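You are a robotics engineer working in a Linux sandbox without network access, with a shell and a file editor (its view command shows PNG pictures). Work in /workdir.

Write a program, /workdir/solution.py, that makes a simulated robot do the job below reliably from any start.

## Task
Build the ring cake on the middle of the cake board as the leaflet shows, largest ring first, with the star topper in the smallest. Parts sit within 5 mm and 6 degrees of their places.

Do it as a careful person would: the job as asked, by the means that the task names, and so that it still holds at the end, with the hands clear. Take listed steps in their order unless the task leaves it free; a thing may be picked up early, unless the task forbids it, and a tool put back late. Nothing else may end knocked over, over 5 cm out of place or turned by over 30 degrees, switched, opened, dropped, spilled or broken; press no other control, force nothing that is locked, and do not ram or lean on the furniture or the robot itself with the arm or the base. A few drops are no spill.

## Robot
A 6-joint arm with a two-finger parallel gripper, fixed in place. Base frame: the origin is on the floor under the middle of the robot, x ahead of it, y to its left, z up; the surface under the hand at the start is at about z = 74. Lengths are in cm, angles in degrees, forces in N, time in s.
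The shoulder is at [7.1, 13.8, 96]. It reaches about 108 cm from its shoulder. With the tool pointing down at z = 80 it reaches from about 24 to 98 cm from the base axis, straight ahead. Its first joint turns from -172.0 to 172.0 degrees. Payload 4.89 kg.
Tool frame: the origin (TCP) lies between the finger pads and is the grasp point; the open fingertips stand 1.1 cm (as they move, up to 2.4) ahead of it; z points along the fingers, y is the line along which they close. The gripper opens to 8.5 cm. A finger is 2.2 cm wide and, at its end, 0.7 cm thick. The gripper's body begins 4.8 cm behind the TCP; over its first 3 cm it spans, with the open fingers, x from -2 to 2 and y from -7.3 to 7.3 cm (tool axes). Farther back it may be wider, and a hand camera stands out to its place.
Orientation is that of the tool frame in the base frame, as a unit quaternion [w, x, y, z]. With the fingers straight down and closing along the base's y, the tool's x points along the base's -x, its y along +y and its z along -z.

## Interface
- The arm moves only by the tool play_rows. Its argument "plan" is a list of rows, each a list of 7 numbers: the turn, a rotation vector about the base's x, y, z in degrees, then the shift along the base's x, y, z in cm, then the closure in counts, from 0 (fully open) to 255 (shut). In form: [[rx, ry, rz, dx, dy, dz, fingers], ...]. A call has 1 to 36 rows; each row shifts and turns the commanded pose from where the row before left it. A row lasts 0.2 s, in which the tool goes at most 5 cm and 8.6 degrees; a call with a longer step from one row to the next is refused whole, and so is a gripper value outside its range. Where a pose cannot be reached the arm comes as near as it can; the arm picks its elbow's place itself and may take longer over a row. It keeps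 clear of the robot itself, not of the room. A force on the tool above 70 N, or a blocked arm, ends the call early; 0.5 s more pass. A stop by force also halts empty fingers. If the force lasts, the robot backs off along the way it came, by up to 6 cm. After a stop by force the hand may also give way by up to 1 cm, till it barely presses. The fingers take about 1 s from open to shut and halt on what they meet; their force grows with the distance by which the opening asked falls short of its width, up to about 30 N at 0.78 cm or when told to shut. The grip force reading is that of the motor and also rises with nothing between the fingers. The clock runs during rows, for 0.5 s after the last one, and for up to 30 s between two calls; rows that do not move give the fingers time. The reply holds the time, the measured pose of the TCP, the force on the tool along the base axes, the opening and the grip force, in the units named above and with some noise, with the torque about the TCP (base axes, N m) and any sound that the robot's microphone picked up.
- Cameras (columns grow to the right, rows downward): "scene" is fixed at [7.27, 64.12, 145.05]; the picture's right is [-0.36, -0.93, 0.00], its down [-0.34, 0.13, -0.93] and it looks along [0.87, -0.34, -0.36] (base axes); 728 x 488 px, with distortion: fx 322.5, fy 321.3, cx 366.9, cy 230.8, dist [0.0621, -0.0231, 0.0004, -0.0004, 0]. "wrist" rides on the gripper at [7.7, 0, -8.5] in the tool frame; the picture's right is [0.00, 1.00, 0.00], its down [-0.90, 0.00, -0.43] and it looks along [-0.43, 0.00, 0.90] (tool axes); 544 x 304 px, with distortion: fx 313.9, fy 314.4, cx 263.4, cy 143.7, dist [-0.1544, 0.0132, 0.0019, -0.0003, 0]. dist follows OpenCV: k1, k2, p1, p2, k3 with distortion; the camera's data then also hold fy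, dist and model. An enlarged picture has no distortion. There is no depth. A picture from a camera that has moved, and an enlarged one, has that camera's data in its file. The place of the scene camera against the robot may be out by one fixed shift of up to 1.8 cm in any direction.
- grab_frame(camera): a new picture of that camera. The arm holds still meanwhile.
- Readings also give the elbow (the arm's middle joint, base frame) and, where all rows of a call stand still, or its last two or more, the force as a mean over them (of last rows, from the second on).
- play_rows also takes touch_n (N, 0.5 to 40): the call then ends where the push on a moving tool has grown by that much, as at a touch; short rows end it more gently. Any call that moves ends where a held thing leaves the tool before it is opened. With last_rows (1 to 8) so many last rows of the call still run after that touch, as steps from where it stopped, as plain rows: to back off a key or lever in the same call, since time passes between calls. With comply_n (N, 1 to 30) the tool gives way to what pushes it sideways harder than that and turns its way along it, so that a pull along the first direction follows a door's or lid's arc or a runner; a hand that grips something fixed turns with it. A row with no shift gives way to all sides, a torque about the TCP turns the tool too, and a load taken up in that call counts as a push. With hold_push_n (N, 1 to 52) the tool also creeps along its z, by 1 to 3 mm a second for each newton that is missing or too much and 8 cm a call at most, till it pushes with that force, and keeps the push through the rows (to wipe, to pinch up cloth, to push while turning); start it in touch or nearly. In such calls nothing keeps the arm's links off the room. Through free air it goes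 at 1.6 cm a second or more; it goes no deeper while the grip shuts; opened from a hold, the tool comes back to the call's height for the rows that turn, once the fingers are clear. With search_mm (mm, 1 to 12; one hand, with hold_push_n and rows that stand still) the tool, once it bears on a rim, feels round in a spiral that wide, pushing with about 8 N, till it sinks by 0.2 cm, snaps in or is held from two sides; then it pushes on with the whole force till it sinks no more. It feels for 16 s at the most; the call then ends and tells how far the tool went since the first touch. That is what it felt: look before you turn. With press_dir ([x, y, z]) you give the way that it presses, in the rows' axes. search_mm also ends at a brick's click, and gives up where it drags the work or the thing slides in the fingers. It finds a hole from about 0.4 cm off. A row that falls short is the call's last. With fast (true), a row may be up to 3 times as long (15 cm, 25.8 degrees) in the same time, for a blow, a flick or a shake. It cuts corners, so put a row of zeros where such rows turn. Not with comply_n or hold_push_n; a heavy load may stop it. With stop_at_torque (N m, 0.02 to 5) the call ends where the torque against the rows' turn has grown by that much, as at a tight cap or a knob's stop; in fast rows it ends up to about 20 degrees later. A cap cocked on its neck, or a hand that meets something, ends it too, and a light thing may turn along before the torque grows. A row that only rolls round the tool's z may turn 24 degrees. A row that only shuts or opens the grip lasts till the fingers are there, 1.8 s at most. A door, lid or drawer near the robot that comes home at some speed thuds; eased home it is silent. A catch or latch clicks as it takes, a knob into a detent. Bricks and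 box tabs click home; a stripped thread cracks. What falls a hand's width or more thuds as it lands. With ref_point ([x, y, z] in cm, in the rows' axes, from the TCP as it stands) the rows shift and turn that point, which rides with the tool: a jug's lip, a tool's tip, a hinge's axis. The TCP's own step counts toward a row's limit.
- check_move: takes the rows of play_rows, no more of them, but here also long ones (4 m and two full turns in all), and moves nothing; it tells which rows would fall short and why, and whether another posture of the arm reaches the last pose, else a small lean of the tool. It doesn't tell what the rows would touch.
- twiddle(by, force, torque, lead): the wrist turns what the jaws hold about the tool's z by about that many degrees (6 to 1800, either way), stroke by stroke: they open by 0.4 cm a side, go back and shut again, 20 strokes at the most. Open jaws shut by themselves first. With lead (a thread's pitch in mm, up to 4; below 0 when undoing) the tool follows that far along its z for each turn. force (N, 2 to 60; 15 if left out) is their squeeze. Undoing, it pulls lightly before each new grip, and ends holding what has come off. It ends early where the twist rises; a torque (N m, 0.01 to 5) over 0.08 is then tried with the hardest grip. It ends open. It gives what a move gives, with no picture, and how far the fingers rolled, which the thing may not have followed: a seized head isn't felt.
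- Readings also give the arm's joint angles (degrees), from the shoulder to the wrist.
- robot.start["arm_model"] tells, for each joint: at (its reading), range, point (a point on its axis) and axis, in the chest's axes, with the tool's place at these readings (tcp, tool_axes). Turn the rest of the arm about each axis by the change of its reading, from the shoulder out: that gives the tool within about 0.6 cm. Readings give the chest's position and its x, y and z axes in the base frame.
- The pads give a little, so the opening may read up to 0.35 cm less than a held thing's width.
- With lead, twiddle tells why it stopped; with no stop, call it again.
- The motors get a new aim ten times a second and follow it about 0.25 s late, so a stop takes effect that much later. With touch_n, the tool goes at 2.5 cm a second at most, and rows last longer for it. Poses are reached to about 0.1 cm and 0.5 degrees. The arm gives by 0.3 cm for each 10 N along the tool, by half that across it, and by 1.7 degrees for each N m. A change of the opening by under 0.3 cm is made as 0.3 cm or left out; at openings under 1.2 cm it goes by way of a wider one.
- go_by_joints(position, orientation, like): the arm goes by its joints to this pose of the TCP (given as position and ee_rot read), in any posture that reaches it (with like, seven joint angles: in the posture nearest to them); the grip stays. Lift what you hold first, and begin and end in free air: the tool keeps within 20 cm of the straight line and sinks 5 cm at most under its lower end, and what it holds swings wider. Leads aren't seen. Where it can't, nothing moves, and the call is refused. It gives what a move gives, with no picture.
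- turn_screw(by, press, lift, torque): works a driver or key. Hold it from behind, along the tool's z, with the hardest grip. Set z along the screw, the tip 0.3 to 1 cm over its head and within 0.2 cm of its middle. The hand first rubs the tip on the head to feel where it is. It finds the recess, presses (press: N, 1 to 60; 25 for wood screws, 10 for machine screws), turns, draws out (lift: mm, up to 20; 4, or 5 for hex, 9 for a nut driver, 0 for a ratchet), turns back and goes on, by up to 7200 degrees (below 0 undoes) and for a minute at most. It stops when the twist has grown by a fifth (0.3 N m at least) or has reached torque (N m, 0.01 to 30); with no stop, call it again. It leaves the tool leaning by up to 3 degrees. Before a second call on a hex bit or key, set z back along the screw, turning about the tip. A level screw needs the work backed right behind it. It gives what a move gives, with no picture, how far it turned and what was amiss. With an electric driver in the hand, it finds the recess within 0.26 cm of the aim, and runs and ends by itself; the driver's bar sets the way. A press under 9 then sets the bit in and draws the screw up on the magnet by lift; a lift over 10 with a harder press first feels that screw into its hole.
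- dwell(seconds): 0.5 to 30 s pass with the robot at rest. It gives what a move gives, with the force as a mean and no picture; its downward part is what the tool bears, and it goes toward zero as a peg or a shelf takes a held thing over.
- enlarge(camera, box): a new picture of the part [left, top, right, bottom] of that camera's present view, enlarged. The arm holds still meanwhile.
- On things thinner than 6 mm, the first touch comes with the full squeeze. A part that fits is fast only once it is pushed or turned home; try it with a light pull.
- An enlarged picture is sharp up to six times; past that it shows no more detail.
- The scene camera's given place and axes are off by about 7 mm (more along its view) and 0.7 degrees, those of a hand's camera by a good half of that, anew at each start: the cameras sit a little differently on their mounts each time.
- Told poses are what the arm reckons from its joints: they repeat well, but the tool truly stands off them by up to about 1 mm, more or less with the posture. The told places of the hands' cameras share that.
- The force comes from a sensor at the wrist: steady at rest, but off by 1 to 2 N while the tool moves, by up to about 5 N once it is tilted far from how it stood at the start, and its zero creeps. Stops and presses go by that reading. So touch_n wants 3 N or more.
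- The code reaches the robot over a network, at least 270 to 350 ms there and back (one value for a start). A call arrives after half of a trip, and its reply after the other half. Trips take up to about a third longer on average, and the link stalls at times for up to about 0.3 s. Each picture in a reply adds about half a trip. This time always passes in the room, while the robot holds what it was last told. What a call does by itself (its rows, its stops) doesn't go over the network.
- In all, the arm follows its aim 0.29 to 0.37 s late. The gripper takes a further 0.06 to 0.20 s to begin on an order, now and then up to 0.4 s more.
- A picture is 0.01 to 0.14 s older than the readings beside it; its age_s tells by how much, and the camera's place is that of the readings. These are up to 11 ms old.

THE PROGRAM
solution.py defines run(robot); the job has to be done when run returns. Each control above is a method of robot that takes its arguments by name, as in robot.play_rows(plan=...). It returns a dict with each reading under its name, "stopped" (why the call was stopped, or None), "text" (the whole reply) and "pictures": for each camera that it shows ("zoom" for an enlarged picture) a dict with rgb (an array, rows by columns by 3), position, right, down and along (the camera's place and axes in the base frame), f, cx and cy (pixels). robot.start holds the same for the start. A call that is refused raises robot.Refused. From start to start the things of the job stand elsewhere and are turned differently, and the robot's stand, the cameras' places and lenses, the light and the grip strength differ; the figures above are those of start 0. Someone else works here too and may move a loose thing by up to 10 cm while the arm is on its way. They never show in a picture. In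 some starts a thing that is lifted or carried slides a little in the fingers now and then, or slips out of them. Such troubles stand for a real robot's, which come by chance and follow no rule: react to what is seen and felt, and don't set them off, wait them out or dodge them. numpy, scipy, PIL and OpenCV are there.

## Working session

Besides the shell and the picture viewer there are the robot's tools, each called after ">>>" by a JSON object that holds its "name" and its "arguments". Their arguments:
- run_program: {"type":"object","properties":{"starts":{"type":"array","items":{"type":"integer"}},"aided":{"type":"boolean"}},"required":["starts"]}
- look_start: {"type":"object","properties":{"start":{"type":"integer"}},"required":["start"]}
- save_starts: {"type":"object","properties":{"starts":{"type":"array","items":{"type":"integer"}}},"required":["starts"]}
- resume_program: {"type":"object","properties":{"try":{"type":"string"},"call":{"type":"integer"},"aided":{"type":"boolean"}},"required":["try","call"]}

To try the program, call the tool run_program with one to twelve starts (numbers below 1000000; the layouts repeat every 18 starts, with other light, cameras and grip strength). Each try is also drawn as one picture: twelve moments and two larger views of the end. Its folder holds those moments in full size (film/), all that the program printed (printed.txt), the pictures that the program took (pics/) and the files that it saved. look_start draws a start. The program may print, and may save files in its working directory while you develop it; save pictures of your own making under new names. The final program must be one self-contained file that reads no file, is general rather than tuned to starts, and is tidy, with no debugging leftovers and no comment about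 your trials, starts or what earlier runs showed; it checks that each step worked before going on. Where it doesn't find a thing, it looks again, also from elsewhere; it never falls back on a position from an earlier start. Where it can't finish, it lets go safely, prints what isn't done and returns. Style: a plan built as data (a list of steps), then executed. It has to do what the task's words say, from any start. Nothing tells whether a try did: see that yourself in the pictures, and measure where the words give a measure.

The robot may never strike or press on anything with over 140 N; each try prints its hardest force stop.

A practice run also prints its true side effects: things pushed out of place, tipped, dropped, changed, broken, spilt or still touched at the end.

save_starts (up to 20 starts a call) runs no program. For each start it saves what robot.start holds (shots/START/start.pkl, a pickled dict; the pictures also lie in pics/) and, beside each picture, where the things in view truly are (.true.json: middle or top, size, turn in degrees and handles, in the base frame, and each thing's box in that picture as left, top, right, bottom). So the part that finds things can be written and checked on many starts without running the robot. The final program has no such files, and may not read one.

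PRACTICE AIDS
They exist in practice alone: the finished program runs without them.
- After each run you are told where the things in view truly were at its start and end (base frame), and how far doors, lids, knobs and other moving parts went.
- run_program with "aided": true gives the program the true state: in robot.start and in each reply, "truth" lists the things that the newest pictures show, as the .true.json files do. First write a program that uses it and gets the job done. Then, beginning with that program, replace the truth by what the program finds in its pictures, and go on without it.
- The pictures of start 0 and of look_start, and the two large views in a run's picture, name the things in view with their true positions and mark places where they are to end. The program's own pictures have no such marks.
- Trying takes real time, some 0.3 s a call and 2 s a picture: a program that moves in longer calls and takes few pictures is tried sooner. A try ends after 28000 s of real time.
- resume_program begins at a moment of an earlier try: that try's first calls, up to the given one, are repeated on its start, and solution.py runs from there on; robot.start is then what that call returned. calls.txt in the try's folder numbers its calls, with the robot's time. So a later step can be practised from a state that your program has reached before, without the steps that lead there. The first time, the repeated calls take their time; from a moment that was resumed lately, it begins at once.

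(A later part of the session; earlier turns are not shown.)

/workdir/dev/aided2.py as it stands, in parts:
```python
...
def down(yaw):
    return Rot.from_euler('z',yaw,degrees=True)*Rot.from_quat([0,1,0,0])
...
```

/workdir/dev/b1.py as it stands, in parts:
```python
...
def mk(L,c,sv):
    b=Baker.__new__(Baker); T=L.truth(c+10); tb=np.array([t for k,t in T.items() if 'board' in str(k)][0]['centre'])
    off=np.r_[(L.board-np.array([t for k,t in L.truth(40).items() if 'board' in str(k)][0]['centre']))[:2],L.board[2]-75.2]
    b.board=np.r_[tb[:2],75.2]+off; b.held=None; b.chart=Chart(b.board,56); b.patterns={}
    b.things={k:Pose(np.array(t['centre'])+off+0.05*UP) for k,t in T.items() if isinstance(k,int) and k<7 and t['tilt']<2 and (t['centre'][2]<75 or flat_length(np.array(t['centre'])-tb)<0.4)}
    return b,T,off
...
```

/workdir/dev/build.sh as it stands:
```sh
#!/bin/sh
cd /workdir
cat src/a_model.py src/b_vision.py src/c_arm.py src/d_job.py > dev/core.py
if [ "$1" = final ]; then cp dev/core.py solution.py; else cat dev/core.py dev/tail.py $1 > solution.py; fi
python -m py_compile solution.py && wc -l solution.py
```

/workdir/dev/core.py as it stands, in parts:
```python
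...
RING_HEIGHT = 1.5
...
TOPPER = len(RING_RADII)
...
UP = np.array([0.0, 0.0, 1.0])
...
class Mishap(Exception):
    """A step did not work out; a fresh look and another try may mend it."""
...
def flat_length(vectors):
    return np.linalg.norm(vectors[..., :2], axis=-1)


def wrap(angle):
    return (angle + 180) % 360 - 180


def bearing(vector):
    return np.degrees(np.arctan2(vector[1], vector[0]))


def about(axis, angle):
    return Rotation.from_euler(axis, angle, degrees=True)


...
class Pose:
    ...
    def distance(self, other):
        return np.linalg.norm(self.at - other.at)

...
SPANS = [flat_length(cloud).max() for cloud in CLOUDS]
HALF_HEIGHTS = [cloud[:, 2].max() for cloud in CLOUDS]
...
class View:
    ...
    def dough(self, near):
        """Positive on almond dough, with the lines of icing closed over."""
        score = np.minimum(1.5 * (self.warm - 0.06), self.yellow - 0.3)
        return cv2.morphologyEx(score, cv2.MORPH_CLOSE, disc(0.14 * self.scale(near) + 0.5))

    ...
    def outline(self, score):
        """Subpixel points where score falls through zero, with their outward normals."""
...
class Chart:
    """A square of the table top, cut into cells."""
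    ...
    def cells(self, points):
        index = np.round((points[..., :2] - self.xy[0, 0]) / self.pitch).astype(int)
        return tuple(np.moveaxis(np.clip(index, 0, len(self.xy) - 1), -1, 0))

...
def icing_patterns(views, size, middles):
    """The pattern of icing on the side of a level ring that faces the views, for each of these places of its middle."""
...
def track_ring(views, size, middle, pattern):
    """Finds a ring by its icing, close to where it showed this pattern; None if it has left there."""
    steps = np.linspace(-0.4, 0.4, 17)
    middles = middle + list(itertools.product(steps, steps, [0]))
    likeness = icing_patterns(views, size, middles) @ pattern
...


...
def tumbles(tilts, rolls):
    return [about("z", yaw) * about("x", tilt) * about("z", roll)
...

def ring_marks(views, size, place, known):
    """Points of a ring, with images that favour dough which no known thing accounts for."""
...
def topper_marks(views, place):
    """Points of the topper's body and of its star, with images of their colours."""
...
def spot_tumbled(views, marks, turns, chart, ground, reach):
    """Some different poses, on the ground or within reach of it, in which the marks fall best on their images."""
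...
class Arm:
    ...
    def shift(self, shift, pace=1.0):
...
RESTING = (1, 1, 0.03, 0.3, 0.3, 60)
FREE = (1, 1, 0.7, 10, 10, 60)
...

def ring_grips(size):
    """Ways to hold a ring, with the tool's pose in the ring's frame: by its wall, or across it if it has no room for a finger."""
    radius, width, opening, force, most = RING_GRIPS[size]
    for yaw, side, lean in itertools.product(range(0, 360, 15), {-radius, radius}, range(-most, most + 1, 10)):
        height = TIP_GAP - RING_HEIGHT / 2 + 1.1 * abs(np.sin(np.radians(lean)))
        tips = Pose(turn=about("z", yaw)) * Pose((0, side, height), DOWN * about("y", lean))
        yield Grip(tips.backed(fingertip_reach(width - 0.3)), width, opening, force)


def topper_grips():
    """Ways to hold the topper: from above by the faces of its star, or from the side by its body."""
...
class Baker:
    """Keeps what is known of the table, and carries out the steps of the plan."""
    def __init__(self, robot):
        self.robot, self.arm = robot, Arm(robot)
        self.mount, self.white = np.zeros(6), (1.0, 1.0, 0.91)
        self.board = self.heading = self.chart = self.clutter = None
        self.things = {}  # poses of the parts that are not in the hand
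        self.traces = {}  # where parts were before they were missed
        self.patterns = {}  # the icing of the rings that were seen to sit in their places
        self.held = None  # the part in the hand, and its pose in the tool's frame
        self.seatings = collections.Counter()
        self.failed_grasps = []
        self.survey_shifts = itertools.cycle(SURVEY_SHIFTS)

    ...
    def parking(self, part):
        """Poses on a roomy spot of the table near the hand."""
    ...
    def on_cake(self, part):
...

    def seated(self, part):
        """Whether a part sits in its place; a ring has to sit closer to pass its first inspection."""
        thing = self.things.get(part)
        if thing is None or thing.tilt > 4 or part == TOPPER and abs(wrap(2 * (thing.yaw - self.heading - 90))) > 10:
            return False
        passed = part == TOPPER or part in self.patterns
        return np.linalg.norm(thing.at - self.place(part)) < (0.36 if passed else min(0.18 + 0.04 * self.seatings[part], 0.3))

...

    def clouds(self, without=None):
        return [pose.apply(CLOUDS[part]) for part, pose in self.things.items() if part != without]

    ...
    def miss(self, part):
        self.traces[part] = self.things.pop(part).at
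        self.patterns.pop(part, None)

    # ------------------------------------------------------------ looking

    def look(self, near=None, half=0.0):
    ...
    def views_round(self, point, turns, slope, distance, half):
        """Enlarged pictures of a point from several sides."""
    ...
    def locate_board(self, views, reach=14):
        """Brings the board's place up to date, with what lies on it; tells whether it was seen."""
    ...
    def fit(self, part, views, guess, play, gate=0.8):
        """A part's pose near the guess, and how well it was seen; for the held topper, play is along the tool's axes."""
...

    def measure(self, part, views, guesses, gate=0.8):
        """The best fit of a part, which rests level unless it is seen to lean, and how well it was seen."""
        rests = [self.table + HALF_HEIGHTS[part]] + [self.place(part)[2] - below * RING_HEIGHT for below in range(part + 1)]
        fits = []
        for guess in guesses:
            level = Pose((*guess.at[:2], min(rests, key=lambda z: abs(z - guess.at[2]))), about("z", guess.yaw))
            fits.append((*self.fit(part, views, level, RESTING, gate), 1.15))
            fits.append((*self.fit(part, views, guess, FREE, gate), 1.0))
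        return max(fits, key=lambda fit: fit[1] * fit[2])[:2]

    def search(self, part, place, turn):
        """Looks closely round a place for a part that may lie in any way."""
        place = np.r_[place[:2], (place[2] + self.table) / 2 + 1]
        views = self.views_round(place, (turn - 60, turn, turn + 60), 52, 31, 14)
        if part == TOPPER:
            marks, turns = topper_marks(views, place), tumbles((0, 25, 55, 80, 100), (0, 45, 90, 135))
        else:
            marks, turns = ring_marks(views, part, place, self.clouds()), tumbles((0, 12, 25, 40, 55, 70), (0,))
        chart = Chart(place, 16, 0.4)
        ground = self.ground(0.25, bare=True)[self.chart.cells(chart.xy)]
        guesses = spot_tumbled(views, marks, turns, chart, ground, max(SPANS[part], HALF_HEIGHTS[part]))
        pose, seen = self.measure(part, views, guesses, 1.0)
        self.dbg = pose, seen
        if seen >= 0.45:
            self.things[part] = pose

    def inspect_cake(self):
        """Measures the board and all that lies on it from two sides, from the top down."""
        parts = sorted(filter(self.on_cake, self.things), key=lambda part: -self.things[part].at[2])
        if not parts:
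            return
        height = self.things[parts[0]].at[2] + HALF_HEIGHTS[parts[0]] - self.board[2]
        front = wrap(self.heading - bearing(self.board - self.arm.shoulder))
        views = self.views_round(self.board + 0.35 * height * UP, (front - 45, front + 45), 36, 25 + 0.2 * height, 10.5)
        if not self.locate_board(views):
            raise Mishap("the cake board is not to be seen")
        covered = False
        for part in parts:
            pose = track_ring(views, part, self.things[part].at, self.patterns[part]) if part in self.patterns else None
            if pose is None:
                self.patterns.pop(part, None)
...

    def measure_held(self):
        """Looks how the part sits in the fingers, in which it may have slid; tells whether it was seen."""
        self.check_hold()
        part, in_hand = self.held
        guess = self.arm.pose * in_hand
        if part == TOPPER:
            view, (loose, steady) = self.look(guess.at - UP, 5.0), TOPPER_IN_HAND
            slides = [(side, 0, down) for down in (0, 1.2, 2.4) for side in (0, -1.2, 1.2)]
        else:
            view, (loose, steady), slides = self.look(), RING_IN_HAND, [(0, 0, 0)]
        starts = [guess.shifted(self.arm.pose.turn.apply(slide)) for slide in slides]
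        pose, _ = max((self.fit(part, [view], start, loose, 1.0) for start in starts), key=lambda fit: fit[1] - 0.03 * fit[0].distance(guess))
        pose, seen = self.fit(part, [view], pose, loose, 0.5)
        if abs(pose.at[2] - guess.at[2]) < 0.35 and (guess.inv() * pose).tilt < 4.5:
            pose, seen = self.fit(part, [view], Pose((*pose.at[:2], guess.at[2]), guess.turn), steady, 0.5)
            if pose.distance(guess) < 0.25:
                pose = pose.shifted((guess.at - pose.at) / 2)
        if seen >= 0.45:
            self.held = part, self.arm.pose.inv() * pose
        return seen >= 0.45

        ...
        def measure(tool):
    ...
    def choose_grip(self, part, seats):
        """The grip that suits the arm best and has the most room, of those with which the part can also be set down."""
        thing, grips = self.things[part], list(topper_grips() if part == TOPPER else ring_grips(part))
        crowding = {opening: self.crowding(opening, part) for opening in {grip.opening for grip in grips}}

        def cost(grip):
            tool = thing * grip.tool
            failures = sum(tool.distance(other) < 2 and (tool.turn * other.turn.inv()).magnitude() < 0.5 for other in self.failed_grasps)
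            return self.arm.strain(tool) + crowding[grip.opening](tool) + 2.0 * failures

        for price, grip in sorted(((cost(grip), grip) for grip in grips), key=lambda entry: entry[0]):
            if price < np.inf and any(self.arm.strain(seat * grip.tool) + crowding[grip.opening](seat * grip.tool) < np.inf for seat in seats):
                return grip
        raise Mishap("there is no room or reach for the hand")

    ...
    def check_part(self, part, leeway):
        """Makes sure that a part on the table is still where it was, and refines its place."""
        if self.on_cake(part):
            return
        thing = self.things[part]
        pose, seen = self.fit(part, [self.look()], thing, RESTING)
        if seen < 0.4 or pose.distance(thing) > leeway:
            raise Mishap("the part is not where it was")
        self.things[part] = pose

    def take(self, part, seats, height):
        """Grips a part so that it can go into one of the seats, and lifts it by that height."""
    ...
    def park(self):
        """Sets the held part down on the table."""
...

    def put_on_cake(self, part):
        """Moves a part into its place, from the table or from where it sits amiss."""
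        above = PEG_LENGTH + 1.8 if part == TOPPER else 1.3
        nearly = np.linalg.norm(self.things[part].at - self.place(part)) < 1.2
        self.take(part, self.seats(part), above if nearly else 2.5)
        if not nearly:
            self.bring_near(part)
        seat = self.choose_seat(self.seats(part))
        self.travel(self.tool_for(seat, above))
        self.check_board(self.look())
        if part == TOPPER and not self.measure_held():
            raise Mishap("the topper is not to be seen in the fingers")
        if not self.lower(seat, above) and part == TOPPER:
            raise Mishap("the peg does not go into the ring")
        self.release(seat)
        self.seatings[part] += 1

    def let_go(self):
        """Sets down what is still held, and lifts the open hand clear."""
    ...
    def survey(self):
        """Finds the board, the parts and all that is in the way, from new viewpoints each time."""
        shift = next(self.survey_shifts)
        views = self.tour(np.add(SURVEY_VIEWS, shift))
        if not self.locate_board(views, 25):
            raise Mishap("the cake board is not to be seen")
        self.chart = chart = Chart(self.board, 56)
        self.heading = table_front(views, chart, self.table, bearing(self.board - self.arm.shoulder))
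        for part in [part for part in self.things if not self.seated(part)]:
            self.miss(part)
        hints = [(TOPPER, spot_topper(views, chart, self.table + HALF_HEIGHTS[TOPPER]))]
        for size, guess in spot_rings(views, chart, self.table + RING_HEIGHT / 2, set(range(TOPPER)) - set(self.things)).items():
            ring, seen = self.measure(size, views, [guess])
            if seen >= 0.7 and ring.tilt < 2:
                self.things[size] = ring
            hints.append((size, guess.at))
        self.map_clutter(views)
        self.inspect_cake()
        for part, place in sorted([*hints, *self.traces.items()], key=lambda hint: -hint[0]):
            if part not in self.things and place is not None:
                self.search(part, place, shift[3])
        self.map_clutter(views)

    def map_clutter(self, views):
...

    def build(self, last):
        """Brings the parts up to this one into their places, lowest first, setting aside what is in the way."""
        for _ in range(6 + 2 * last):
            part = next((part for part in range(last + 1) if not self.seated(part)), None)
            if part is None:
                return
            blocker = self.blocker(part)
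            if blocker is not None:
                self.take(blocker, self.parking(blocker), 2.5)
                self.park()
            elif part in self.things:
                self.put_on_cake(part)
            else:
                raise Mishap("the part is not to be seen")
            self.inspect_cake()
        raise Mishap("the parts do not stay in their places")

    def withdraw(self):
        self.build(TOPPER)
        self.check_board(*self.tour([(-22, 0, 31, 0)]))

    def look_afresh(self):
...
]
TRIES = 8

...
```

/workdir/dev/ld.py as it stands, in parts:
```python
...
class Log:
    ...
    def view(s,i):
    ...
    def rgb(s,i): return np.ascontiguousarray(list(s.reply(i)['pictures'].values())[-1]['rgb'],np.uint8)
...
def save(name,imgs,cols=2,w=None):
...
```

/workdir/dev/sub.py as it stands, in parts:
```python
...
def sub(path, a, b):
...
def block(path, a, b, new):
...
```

```bash
cd /workdir && cat dev/tail.py dev/slip.py dev/ld.py dev/sub.py dev/F.sh; ls; ls dev
```

```text
# ======== development wrapper ========
import pickle, time, traceback
np.set_printoptions(precision=2, suppress=True, linewidth=200)
Pose.__repr__ = lambda p: 'P(%s y%.0f t%.1f)' % (p.at, wrap(p.yaw), p.tilt)
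View.__repr__ = lambda v: 'V'
np.set_printoptions(legacy='1.25')
_DS = [13.2, 11.9, 10.6, 9.3, 8.0, 6.7, 5.4]
class _Rec:
    def __init__(s, robot):
        s.r = robot; s.start = robot.start; s.Refused = robot.Refused; s.calls = []; s.truth = {}; s.clock = 0; s.lines = []; s.depth = 0; s.brief = []
    def __getattr__(s, name):
        def call(**k):
            r = getattr(s.r, name)(**k); s.calls.append((name, k, r)); s.clock = r.get('clock', s.clock)
            if r.get('stopped') and 'as much as' not in r['stopped'] or r.get('heard') or any('out of reach' in key for key in r): _log('!! %s %s %s' % (r.get('stopped'), r.get('heard'), [key for key in r if 'reach' in key]))
            for t in r.get('truth') or []:
                key = int(np.argmin([abs(d - max(t['size'])) for d in _DS])) if t['name'] == 'almond ring' else 7 if t['name'] == 'star topper' else t['name']
                old = s.truth.get(key)
                if old is None or np.linalg.norm(np.subtract(old['centre'], t['centre'])) > 0.05 or old.get('tilt') != t.get('tilt'):
                    if old: _log('   truth %s %s yaw %s tilt %s' % (key, t['centre'], t.get('yaw'), t.get('tilt')))
                s.truth[key] = t
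            return r
        return call
_R = None
def _log(text):
    _R.lines.append('%3d %5.0f %s%s' % (len(_R.calls), _R.clock, '  ' * _R.depth, text))
def _trace(owner, name, before=False, extra=lambda a: ''):
    f = getattr(owner, name) if owner else globals()[name]
    def g(*a, **k):
        args = [x for x in a[bool(owner):] if isinstance(x, (int, float, str, Pose))]
        if before: _log('> %s %s' % (name, args))
        _R.depth += before
        try: r = f(*a, **k)
        except Mishap as e:
            if not hasattr(e, 'seen'): e.seen = 1; _log('MISHAP in %s: %s' % (name, e)); _R.brief.append('%s%s@%d:%s' % (name, args[:1] if args and not isinstance(args[0], Pose) else '', len(_R.calls), str(e)[:40]))
            raise
        finally: _R.depth -= before
        if name not in ('play', 'check_hold', 'check_part', 'check_board') and (not before or r is not None or extra(a)): _log('%s %s -> %s %s' % (name, args, r, extra(a)))
        return r
    setattr(owner, name, g) if owner else globals().__setitem__(name, g)
for _n in 'find_board build put_on_cake take park bring_near let_go release search'.split(): _trace(Baker, _n, True)
_trace(Baker, 'calibrate', True, lambda a: '%s %s' % (a[0].board, a[0].mount))
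_trace(Baker, 'survey', True, lambda a: '%s %.1f %s' % (a[0].board, a[0].heading, a[0].things))
_trace(Baker, 'inspect_cake', True, lambda a: ' '.join('%d:%.2f' % (p, np.linalg.norm(a[0].things[p].at - a[0].place(p))) for p in sorted(a[0].things) if a[0].on_cake(p)))
_trace(Baker, 'locate_board', False, lambda a: a[0].board)
_trace(Baker, 'measure_held', False, lambda a: (a[0].held, a[0].arm.pose * a[0].held[1], a[0].arm.squeeze))
_trace(Baker, 'lower', False, lambda a: (a[0].arm.pose * a[0].held[1], a[0].arm.squeeze))
for _n in 'choose_grip choose_seat fit check_part check_board check_hold'.split(): _trace(Baker, _n)
_trace(Arm, 'pinch', False, lambda a: (a[0].asked, a[0].opening, a[0].squeeze))
_trace(Arm, 'play')
PLAN = [(n, getattr(Baker, f.__name__), a) for n, f, a in PLAN]
_run = run
def run(robot):
    global _R
    _R = _Rec(robot); t0 = time.time()
    try: _run(_R)
    except Exception:
        _log(traceback.format_exc()); print(traceback.format_exc()[-700:])
    print('takes', sum('> take ' in l for l in _R.lines), _R.brief, '%.0fs' % (time.time() - t0))
    if getattr(robot, 'replay', False) is not True:
        open('log.txt', 'w').write('\n'.join(_R.lines) + '\n'); pickle.dump((robot.start, _R.calls), open('calls.pkl', 'wb'))

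# ======== injected slips ========
import random
_B = None
_init = Baker.__init__
def _i(s, robot):
    global _B, _rng
    _init(s, robot); _B = s; _rng = random.Random(int(robot.start['pictures']['wrist']['rgb'].sum())); s.nslip = 0
Baker.__init__ = _i
_play = Arm.play
def _p(arm, rows, **g):
    b = _B
    if b.held and len(rows) > 3 and b.nslip < NSLIP and b.held[0] in SLIP_PARTS and arm.holds():
        at = (arm.pose * b.held[1]).at + np.cumsum(np.array(rows)[:, 3:6], 0)
        d = flat_length(at - b.board)
        ok = [k for k in range(len(rows) - 1) if 1.0 < d[k] < 9 + SPANS[b.held[0]] or (b.held[0] == TOPPER and ANYWHERE and not g)]
        if ok and _rng.random() < PSLIP:
            k = _rng.choice(ok); b.nslip += 1; asked = arm.asked
            _play(arm, rows[:k + 1], **g); arm.set_opening(arm.opening + 1.5); 
            if b.held[0] == TOPPER: arm.set_opening(5)
            arm.shift(0.05 * UP); 
            t = _R.truth.get(b.held[0]); _log('INJECT %d d %.1f' % (b.held[0], d[k])); _R.brief.append('INJ%d' % b.held[0])
            b.__dict__['inj'] = True
            arm.squeeze = 0
            raise Mishap('injected slip')
    return _play(arm, rows, **g)
Arm.play = _p
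NSLIP, PSLIP, SLIP_PARTS, ANYWHERE = 4, 0.4, range(8), True
import sys, pickle; sys.path.insert(0,'/workdir/dev')
from core import *
np.set_printoptions(precision=2,suppress=True,linewidth=200,legacy='1.25')
Pose.__repr__ = lambda p: 'P(%s y%.0f t%.1f)' % (p.at, wrap(p.yaw), p.tilt)
DS=[13.2,11.9,10.6,9.3,8.0,6.7,5.4]
def pose(r): return Pose(r['position'],Rotation.from_quat(np.roll(r['ee_rot'],-1)))
def truth(r): return {(int(np.argmin([abs(d-max(t['size'])) for d in DS])) if t['name']=='almond ring' else 7 if t['name']=='star topper' else t['name']):t for t in r.get('truth') or []}
class Log:
    def __init__(s,run):
        s.start,s.calls=pickle.load(open(f'/workdir/runs/{run}/calls.pkl','rb'))
        s.frames=[i+1 for i,(n,k,r) in enumerate(s.calls) if n=='grab_frame' and 'wrist' in r['pictures']]
        s.zooms=[i+1 for i,(n,k,r) in enumerate(s.calls) if n=='enlarge']
        s.mount,s.white=np.zeros(6),(1,1,.91)
        v=s.view(s.frames[0]); m=spot_board([v],Chart(v.tool.at,30),75.2)
        a=v.pixels(m+10*circle(90)); a=a[sample(v.clear,a,0)>0]
        s.white=np.median([sample(p,a) for p in np.moveaxis(v.colour,2,0)],axis=1)*WHITE_OVER_TABLE
        s.lines=open(f'/workdir/runs/{run}/log.txt').read().split('\n')
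        import re
        l=[l for l in s.lines if 'calibrate [] -> None' in l][-1]
        b,m=re.findall(r'\[([^\]]+)\]',l.split('None')[1]); s.board=np.array(b.split(),float); s.mount=np.array(m.split(),float)
    def view(s,i):
        r=s.state(i); return View(list(s.reply(i)['pictures'].values())[-1],pose(r),r['opening'],s.mount,s.white)
    def rgb(s,i): return np.ascontiguousarray(list(s.reply(i)['pictures'].values())[-1]['rgb'],np.uint8)
    def reply(s,i): return s.calls[i-1][2]
    def state(s,i): return next((c[2] for c in s.calls[:i][::-1] if 'position' in c[2]),s.start)
    def truth(s,i):
        t=truth(s.start)
        for c in s.calls[:i]: t.update(truth(c[2]))
        return t
    def inspections(s): return [int(l.split()[0]) for l in s.lines if 'inspect_cake [] -> None' in l]
def save(name,imgs,cols=2,w=None):
    h=max(i.shape[0] for i in imgs); ww=max(i.shape[1] for i in imgs)
    imgs=[np.pad(i,((0,h-i.shape[0]),(0,ww-i.shape[1]),(0,0))) for i in imgs]
    imgs+= [imgs[0]*0]*(-len(imgs)%cols)
    m=np.vstack([np.hstack(imgs[k:k+cols]) for k in range(0,len(imgs),cols)])
    if w: m=cv2.resize(m,(w,int(m.shape[0]*w/m.shape[1])),interpolation=cv2.INTER_AREA)
    cv2.imwrite('/workdir/pics/'+name,m[...,::-1])
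A,B,C,D=['/workdir/src/'+f for f in ('a_model.py','b_vision.py','c_arm.py','d_job.py')]
def sub(path, a, b):
    s=open(path).read(); assert s.count(a)==1,(path,a[:60],s.count(a)); open(path,'w').write(s.replace(a,b))
def block(path, a, b, new):
    s=open(path).read(); assert s.count(a)==1,(a,s.count(a)); i=s.index(a); j=s.index(b,i+1); open(path,'w').write(s[:i]+new+s[j:])
#!/bin/bash
# usage: F.sh run a b [extra grep -v]
cut -c1-200 /workdir/runs/$1/log.txt | grep -v "choose_\|> release\|> bring\| fit \[\|locate_board\|> inspect\|> put_on\|> build\|survey \[\] -\|${4:-zzzz}" | awk -v a=$2 -v b=$3 '$1>=a && $1<=b' | sed -E 's/ +/ /g; s/^ ?([0-9]+) [0-9]+/\1/; s/; the commanded.*//; s/([0-9]\.[0-9]{2})[0-9]+/\1/g; s/\[\] -> //; s/-> (None|True) //' | cut -c1-125
__pycache__
dev
overview.py
pics
runs
shots
solution.py
src
start0
F.sh
aided1.py
aided2.py
b1.py
b2.py
base.py
build.sh
calls.py
col.py
col2.py
core.py
core_v1.py
exp1.py
exp2.py
exp3.py
exp4.py
exp5.py
exp6.py
ld.py
mont.py
round.py
slip.py
src_v1
src_v2
sub.py
t1.py
t2.py
t3.py
t4.py
t5.py
t6.py
t6b.py
t7.py
t8.py
t9.py
tail.py
u1.py
u2.py
u3.py
u4.py
v1.py
v2.py
v3.py
v4.py
vis.py
w1.py
w2.py
w3.py
w4.py
w5.py
```

```bash
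cd /workdir && cat dev/b1.py dev/b2.py dev/w5.py; nproc; free -g
```

```text
from ld import *
import re,time,core
def mk(L,c,sv):
    b=Baker.__new__(Baker); T=L.truth(c+10); tb=np.array([t for k,t in T.items() if 'board' in str(k)][0]['centre'])
    off=np.r_[(L.board-np.array([t for k,t in L.truth(40).items() if 'board' in str(k)][0]['centre']))[:2],L.board[2]-75.2]
    b.board=np.r_[tb[:2],75.2]+off; b.held=None; b.chart=Chart(b.board,56); b.patterns={}
    b.things={k:Pose(np.array(t['centre'])+off+0.05*UP) for k,t in T.items() if isinstance(k,int) and k<7 and t['tilt']<2 and (t['centre'][2]<75 or flat_length(np.array(t['centre'])-tb)<0.4)}
    return b,T,off
def events(run,topper=False):
    L=Log(run); sv=None; seen=set()
    for l in L.lines:
        if '> survey' in l: sv=int(l.split()[0])
        m=re.search(r'> search \[(\d)',l)
        if m and (int(m.group(1))==7)==topper:
            c=int(l.split()[0]); k=int(m.group(1)); z=[q for q in L.zooms if q>c][:3]
            b,T,off=mk(L,c,sv); key=(k,tuple(T[k]['centre']))
            if len(z)<3 or (key in seen and (key,2) in seen): continue
            seen.add((key,2) if key in seen else key)
            b.things.pop(k,None); b.map_clutter([L.view(i) for i in [q for q in L.frames if q>sv][:6]])
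            yield L,c,k,[L.view(i) for i in z],b,T[k],off,z
if __name__=='__main__':
  for run in sys.argv[1:]:
    for L,c,k,V,b,t,off,z in events(run):
        b.views_round=lambda *a: V
        fits=[]; f=b.fit
        def g(*a): r=f(*a); fits.append(r); return r
        b.fit=g; t0=time.time()
        v=V[1]; place=v.origin+31*v.axes[:,2]; b.search(k,np.r_[place[:2],76],0)
        tc=np.array(t['centre'])+off+.05*UP; p,s=b.dbg
        err=lambda p: (np.linalg.norm(p.at-tc),abs(p.tilt-t['tilt']))
        good=[s for p,s in fits if err(p)[0]<.3 and err(p)[1]<5]; bad=[s for p,s in fits if err(p)[0]>.6 or err(p)[1]>12]
        if t['tilt']>20 or err(p)[0]>.25 or err(p)[1]>3: print(run[4:],c,'r%d d%.0f t%d'%(k,flat_length(tc-b.board),t['tilt']),'err %.2f %.0f s%.2f'%(*err(p),s),'good %.2f bad %.2f'%(max(good,default=0),max(bad,default=0)),'%.0fs'%(time.time()-t0),flush=True)
from b1 import *
import collections
R=collections.defaultdict(list)
for run in sys.argv[1:]:
    L=Log(run); part=None; n=0
    for l in L.lines:
        if not l.strip() or not l.split()[0].isdigit(): continue
        c=int(l.split()[0])
        if c>420: break
        m=re.search(r'> take \[(\d)',l)
        if m: part=int(m.group(1)); tk=c
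        def setup(c):
            b,T,off=mk(L,c-10,0); return b,T,off
        if '> survey' in l and n<1:
            n+=1; V=[L.view(i) for i in [q for q in L.frames if q>c][:6]]; b,T,off=setup(c+12); th=b.things; b.things={}
            for k in th: p,s=b.measure(k,V,[th[k]]); R['survey',k].append((s,p.tilt,p.distance(th[k])))
        if ' pinch [' in l and part<7:
            for i in [q for q in L.frames if tk<q<c][:2]:
                b,T,off=setup(i)
                if part in b.things and not b.on_cake(part): p,s=b.fit(part,[L.view(i)],b.things[part],RESTING); R['check',part].append((s,0,p.distance(b.things[part])))
        if 'measure_held' in l and part<7:
            b,T,off=setup(c); b.things.pop(part,None); b.held=1; g=Pose(np.array(T[part]['centre'])+off)
            p,s=b.fit(part,[L.view(c)],g,RESTING); R['held',part].append((s,0,p.distance(g)))
        if 'inspect_cake [] ->' in l:
            z=[q for q in L.zooms if q<=c][-2:]; b,T,off=setup(c); on=[k for k in b.things if b.on_cake(k)]
            if on and z[0]>c-5 and T.get(7,{'centre':[0,0,0]})['centre'][2]<85:
                k=max(on); p,s=b.measure(k,[L.view(i) for i in z],[b.things[k]],1.0); R['top',k].append((s,p.tilt,p.distance(b.things[k])))
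for ctx in ('survey','check','held','top'):
    print(ctx,' '.join('%d:%.2f-%.2f t%.0f e%.2f|'%(k,*np.percentile(np.array(v)[:,0],[0,50]),np.max(np.array(v)[:,1]),np.max(np.array(v)[:,2])) for (cx,k),v in sorted(R.items()) if cx==ctx))
import sys,re,glob
import numpy as np
for f in sorted(glob.glob('../runs/0[12]*/log.txt')):
    if int(f[8:11])<int(sys.argv[1]) or '019_' in f: continue
    L=open(f).read().split('\n'); part=None; out=[]
    for i,l in enumerate(L):
        m=re.search(r'> take \[(\d)',l)
        if m: part=m.group(1)
        m=re.search(r'calibrate \[\] -> None \[([^\]]+)\]',l)
        if m: b=np.array(m.group(1).split(),float)
        if 'MISHAP' in l and ('held thing' in l or 'slipped' in l or 'injected' in l):
            j=next((k for k in range(i,len(L)) if 'survey [] ->' in L[k]),len(L))
            t=[re.search(r'truth \d \[(.*)\] yaw .* tilt (\d+)',x) for x in L[:j] if 'truth %s '%part in x][-1:]
            if t: c=np.array(eval(t[0].group(1))); out.append('%s%s:d%.0f,z%.0f,t%s'%('I' if 'inj' in l else '',part,np.linalg.norm((c-b)[:2]),c[2]-74,t[0].group(2)))
    if out: print(f[8:-8],' '.join(out))
2
               total        used        free      shared  buff/cache   available
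Mem:               3           0           3           0           0           3
Swap:              0           0           0
```

```bash
cd /workdir/dev && ls ../runs | tail -32 | tr '\n' ' '; cat > b3.py <<'E'
from b1 import *
import collections
R=collections.defaultdict(list)
def both(b,k,V,g,gate):
    fits=[]; f=Baker.fit
    def h(*a): r=f(b,*a); fits.append(r); return r
    b.fit=h; b.measure(k,V,[g],gate); del b.fit
    return fits[0][1],fits[1][1]-fits[0][1],fits[1][0].tilt
for run in sys.argv[1:]:
    L=Log(run); part=None; n=0
    for l in L.lines:
        if not l.strip() or not l.split()[0].isdigit(): continue
        c=int(l.split()[0])
        if c>420: break
        def setup(c):
            b,T,off=mk(L,c-10,0); return b,T,off
        if '> survey' in l and n<1:
            n+=1; V=[L.view(i) for i in [q for q in L.frames if q>c][:6]]; b,T,off=setup(c+12); th=b.things; b.things={}
            for k in th: R['survey',k].append(both(b,k,V,th[k],0.8))
        if 'inspect_cake [] ->' in l:
            z=[q for q in L.zooms if q<=c][-2:]; b,T,off=setup(c); on=[k for k in b.things if b.on_cake(k)]
            if on and z[0]>c-5 and T.get(7,{'centre':[0,0,0]})['centre'][2]<85:
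                k=max(on); R['top',k].append(both(b,k,[L.view(i) for i in z],b.things[k],1.0))
for (cx,k),v in sorted(R.items()):
    v=np.array(v); print(cx,k,len(v),'level min %.2f med %.2f'%(v[:,0].min(),np.median(v[:,0])),'gain',np.sort(v[:,1])[-3:],'tilt',v[np.argsort(v[:,1])[-3:],2])
E
cd /workdir; dev/build.sh; cd dev; time python b3.py $(ls ../runs | grep ^020)
```

```text
015_start10 016_start1 017_start1 018_start0 018_start1 018_start11 018_start14 018_start3 018_start7 019_start1 019_start11 019_start14 019_start19 019_start3 019_start5 019_start6 019_start7 020_start10 020_start12 020_start13 020_start15 020_start17 020_start2 020_start4 020_start8 021_start13 022_start19 022_start20 022_start21 022_start22 022_start26 022_start28 1376 solution.py
survey 0 8 level min 0.51 med 0.60 gain [0.01 0.02 0.03] tilt [0.5  0.65 0.53]
survey 1 8 level min 0.46 med 0.59 gain [0.01 0.01 0.02] tilt [0.6  0.49 0.55]
survey 2 8 level min 0.56 med 0.65 gain [0.01 0.02 0.02] tilt [0.67 1.39 1.95]
survey 3 8 level min 0.53 med 0.67 gain [0.02 0.02 0.04] tilt [2.1  1.18 4.01]
survey 4 8 level min 0.51 med 0.64 gain [0.01 0.01 0.04] tilt [0.91 1.26 2.13]
survey 5 8 level min 0.43 med 0.55 gain [0.04 0.05 0.09] tilt [6.3  6.54 7.  ]
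survey 6 8 level min 0.28 med 0.37 gain [0.09 0.1  0.1 ] tilt [7.38 9.11 8.5 ]
top 0 11 level min 0.79 med 0.92 gain [0.01 0.01 0.02] tilt [0.55 0.55 0.87]
top 1 8 level min 0.37 med 0.45 gain [0.07 0.07 0.1 ] tilt [0.91 1.08 1.24]
top 2 10 level min 0.35 med 0.38 gain [0.01 0.01 0.03] tilt [0.57 0.75 1.27]
top 3 9 level min 0.23 med 0.27 gain [0.01 0.03 0.04] tilt [1.49 2.46 2.12]
top 4 9 level min 0.20 med 0.25 gain [0.03 0.03 0.04] tilt [3.02 4.67 1.94]
top 5 10 level min 0.12 med 0.25 gain [0.03 0.07 0.08] tilt [ 1.62 37.17 34.17]
top 6 9 level min 0.22 med 0.25 gain [0.02 0.04 0.08] tilt [3.   5.01 0.96]
real	0m29.580s
user	0m28.928s
sys	0m0.438s
```

```bash
cd /workdir/dev && cat > b4.py <<'E'
from b1 import *
imgs=[]
for run in sys.argv[1:]:
    L=Log(run)
    for l in L.lines:
        if 'inspect_cake [] ->' in l:
            c=int(l.split()[0])
            z=[q for q in L.zooms if q<=c][-2:]; b,T,off=mk(L,c-10,0); on=[k for k in b.things if b.on_cake(k)]
            if on and z[0]>c-5 and T.get(7,{'centre':[0,0,0]})['centre'][2]<85 and max(on)==5:
                V=[L.view(i) for i in z]; p,s=b.fit(5,V,b.things[5],RESTING,1.0)
                print(run,c,s,p.at-b.things[5].at,l[-60:])
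                if s<0.2:
                    for i,v in zip(z,V):
                        im=L.rgb(i).copy(); pts,_=v.outline(v.dough(p.at))
                        for u in pts.astype(int): im[u[1],u[0]]=(255,0,0)
                        imgs.append(im)
if imgs: save('a.png',imgs[:4],2,1300)
E
python b4.py $(ls ../runs | grep ^020)
```

```text
020_start10 264 0.2539143849730688 [ 0.02 -0.05  0.02] ct_cake [] -> None 0:0.08 1:0.20 2:0.06 3:0.08 4:0.15 5:0.04
020_start10 297 0.1585527499847624 [ 0.   -0.07 -0.02]  [] -> None 0:0.09 1:0.21 2:0.07 3:0.08 4:0.18 5:0.03 6:0.39
020_start12 367 0.26966045719921244 [ 0.04 -0.02  0.03] ct_cake [] -> None 0:0.12 1:0.08 2:0.06 3:0.15 4:0.13 5:0.12
020_start13 297 0.27697759478830825 [ 0.16 -0.06  0.01] ct_cake [] -> None 0:0.04 1:0.14 2:0.13 3:0.10 4:0.12 5:0.16
020_start13 338 0.12020924705905044 [ 0.18 -0.04 -0.02] ct_cake [] -> None 0:0.04 1:0.14 2:0.12 3:0.10 4:0.13 5:0.16
020_start15 354 0.23649673829956883 [-0.08  0.06  0.04] ct_cake [] -> None 0:0.10 1:0.12 2:0.03 3:0.05 4:0.08 5:0.09
020_start17 344 0.2620143360596001 [0.11 0.04 0.02] ct_cake [] -> None 0:0.10 1:0.09 2:0.03 3:0.03 4:0.07 5:0.09
020_start2 269 0.2536977033807592 [0.1  0.   0.04] ct_cake [] -> None 0:0.11 1:0.06 2:0.10 3:0.02 4:0.17 5:0.09
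020_start4 268 0.221819689437652 [ 0.04 -0.    0.02] ct_cake [] -> None 0:0.12 1:0.13 2:0.13 3:0.12 4:0.13 5:0.13
020_start8 296 0.2516386570357449 [ 0.05 -0.06  0.02] ct_cake [] -> None 0:0.02 1:0.11 2:0.06 3:0.11 4:0.15 5:0.11
```

```bash
cd /workdir/dev && cp -r ../src src_v3 && cat > e1.py <<'E'
from sub import *
block(D,'    def measure(self, part','    def measure_held', '''    def measure(self, part, views, guesses, gate=0.8):
        """The best fit of a part, which rests level unless it is clearly seen to lean, and how well it was seen."""
        rests = [self.table + HALF_HEIGHTS[part]] + [self.place(part)[2] - below * RING_HEIGHT for below in range(part + 1)]
        fits = []
        for guess in guesses:
            level = Pose((*guess.at[:2], min(rests, key=lambda z: abs(z - guess.at[2]))), about("z", guess.yaw))
            fits.append((*self.fit(part, views, level, RESTING, gate), 0.0))
            pose, seen = self.fit(part, views, guess, FREE, gate)
            fits.append((pose, seen, 0.12 if pose.tilt < 12 else 0.04))
        return max(fits, key=lambda fit: fit[1] - fit[2])[:2]

    def search(self, part, place, turn):
        """Looks closely round a place for a part that may lie in any way."""
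        place = np.r_[place[:2], (place[2] + self.table) / 2 + 1]
        views = self.views_round(place, turn + (np.linspace(-60, 60, 3) if part == TOPPER else np.linspace(-100, 100, 5)), 52, 31, 14)
        if part == TOPPER:
            marks, turns = topper_marks(views, place), tumbles((0, 25, 55, 80, 100), (0, 45, 90, 135))
        else:
            marks, turns = ring_marks(views, part, place, self.clouds()), tumbles((0, 12, 25, 40, 55, 70), (0,))
        chart = Chart(place, 16, 0.4)
        ground = self.ground(0.25, bare=True)[self.chart.cells(chart.xy)]
        guesses = spot_tumbled(views, marks, turns, chart, ground, max(SPANS[part], HALF_HEIGHTS[part]))
        pose, seen = self.measure(part, views, guesses + [Pose(self.place(part), about("z", self.heading + 90))], 1.0)
        if seen >= (0.45 if part == TOPPER else 0.2):
            self.things[part] = pose

    def inspect_cake(self):
        """Measures the board and the stack from two sides, from the top down.

        A ring under others is known by its icing alone; if that is not seen, it is in doubt until they are off it.
        """
        parts = sorted(filter(self.in_stack, self.things), reverse=True)
        if not parts:
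            return
        height = self.place(parts[0])[2] + HALF_HEIGHTS[parts[0]] - self.board[2]
        front = wrap(self.heading - bearing(self.board - self.arm.shoulder))
        views = self.views_round(self.board + 0.35 * height * UP, (front - 45, front + 45), 36, 25 + 0.2 * height, 10.5)
        if not self.locate_board(views):
            raise Mishap("the cake board is not to be seen")
        self.doubted.clear()
        for part in parts:
            pose = track_ring(views, part, self.things[part].at, self.patterns[part]) if part in self.patterns else None
            if pose:
                self.things[part] = pose
            elif self.blocker(part) is not None:
                self.doubted.add(part)
            else:
                self.patterns.pop(part, None)
                self.things[part], seen = self.measure(part, views, [self.things[part]], 1.0)
                if seen < (0.35 if part == TOPPER else 0.15):
                    self.miss(part)
                elif part != TOPPER and self.seated(part):
                    self.patterns[part], = icing_patterns(views, part, self.things[part].at[None])

''')
sub(D,'''        self.held = None  # the part''','''        self.doubted = set()  # rings in the stack that could not be made out
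        self.held = None  # the part''')
block(D,'    def seated(self','    def clouds', '''    def in_stack(self, part):
        return part in self.things and self.things[part].tilt < 10 and np.linalg.norm(self.things[part].at - self.place(part)) < 1.2

    def seated(self, part):
        """Whether a part sits in its place; a ring has to sit closer to pass its first inspection."""
        if not self.in_stack(part) or part in self.doubted:
            return False
        thing, passed = self.things[part], part == TOPPER or part in self.patterns
        if thing.tilt > 4 or part == TOPPER and abs(wrap(2 * (thing.yaw - self.heading - 90))) > 10:
            return False
        return np.linalg.norm(thing.at - self.place(part)) < (0.36 if passed else min(0.18 + 0.04 * self.seatings[part], 0.3))

    def blocker(self, part):
        """The last of the later parts that lie on the cake or on this part; None if there is none."""
        def lies_on_it(other):
            apart = self.things[other].at - self.things[part].at
            return apart[2] > 0.3 and flat_length(apart) < SPANS[part] + SPANS[other] - 0.5

        return max((other for other in self.things if other > part and (self.on_cake(other) or part in self.things and lies_on_it(other))),
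                   default=None)

''')
sub(D,'''        self.patterns.pop(part, None)

    # ------------------------------------------------------------ looking''','''        self.patterns.pop(part, None)
        self.doubted.discard(part)

    # ------------------------------------------------------------ looking''')
sub(D,'if seen < 0.4 or pose.distance(thing) > leeway','if seen < (0.4 if part == TOPPER else 0.3) or pose.distance(thing) > leeway')
sub(D,'''        if self.on_cake(part):
            return
        thing = self.things[part]
''','''        thing = self.things[part]
        if self.on_cake(part) or thing.tilt > 10:
            return
''')
sub(D,'"""Makes sure that a part on the table is still where it was, and refines its place."""','"""Makes sure that a part that rests level on the table is still where it was, and refines its place."""')
sub(D,'if not self.seated(part)]:\n            self.miss','if not self.in_stack(part)]:\n            self.miss')
sub(D,'if seen >= 0.7 and ring.tilt < 2','if seen >= 0.65 - 0.07 * size and ring.tilt < 2') if 0 else None
sub(D,'if seen >= 0.7 and ring.tilt < 2','if seen >= 0.25 and ring.tilt < 2')
sub(D,'''        self.map_clutter(views)
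        self.inspect_cake()
        for part, place''','''        self.map_clutter(views)
        for part, place''')
sub(D,'''                self.search(part, place, shift[3])
        self.map_clutter(views)''','''                self.search(part, place, shift[3])
        self.inspect_cake()
        self.map_clutter(views)''')
block(D,'    def build(self, last)','    def withdraw', '''    def build(self, last):
        """Brings the parts up to this one into their places, lowest first.

        What is in the way is set aside, and a ring that leans is first laid flat.
        """
        for _ in range(6 + 2 * last):
            part = next((part for part in range(last + 1) if not self.seated(part)), None)
            if part is None:
                return
            blocker = self.blocker(part)
            if blocker is not None:
                self.set_aside(blocker)
            elif part not in self.things:
                raise Mishap("the part is not to be seen")
            elif part != TOPPER and self.things[part].tilt > 10:
                self.set_aside(part)
            else:
                self.put_on_cake(part)
        raise Mishap("the parts do not stay in their places")

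''')
sub(D,'''    def put_on_cake(self, part):''','''    def set_aside(self, part):
        self.take(part, self.parking(part), 2.5)
        self.park()
        self.survey()

    def put_on_cake(self, part):''')
sub(D,'''        nearly = np.linalg.norm(self.things[part].at - self.place(part)) < 1.2
''','''        nearly = self.in_stack(part)
''')
sub(D,'''        self.seatings[part] += 1
''','''        self.seatings[part] += 1
        self.inspect_cake()
''')
sub(D,'def ring_grips(size):','def ring_grips(size, leaning):')
sub(D,'''    for yaw, side, lean in itertools.product(range(0, 360, 15), {-radius, radius}, range(-most, most + 1, 10)):''','''    most += 20 * leaning
    for yaw, side, lean in itertools.product(range(0, 360, 15), {-radius, radius}, range(-most, most + 1, 10)):''')
sub(D,'''        thing, grips = self.things[part], list(topper_grips() if part == TOPPER else ring_grips(part))
''','''        thing = self.things[part]
        grips = list(topper_grips() if part == TOPPER else ring_grips(part, thing.tilt > 10))
''')
sub(D,'TRIES = 8','TRIES = 10')
E
python e1.py && cd .. && sed -i "s/'find_board build put_on_cake take park/'find_board build put_on_cake set_aside take park/" dev/tail.py && sed -i "s/for p in sorted(a\[0\].things) if a\[0\].on_cake(p)))/for p in sorted(a[0].things) if a[0].on_cake(p)) + ' doubt %s' % sorted(a[0].doubted))/; s/for _n in 'choose_grip choose_seat fit check_part/for _n in 'choose_grip choose_seat fit measure check_part/" dev/tail.py && dev/build.sh dev/slip.py
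```

```text
1426 solution.py
```

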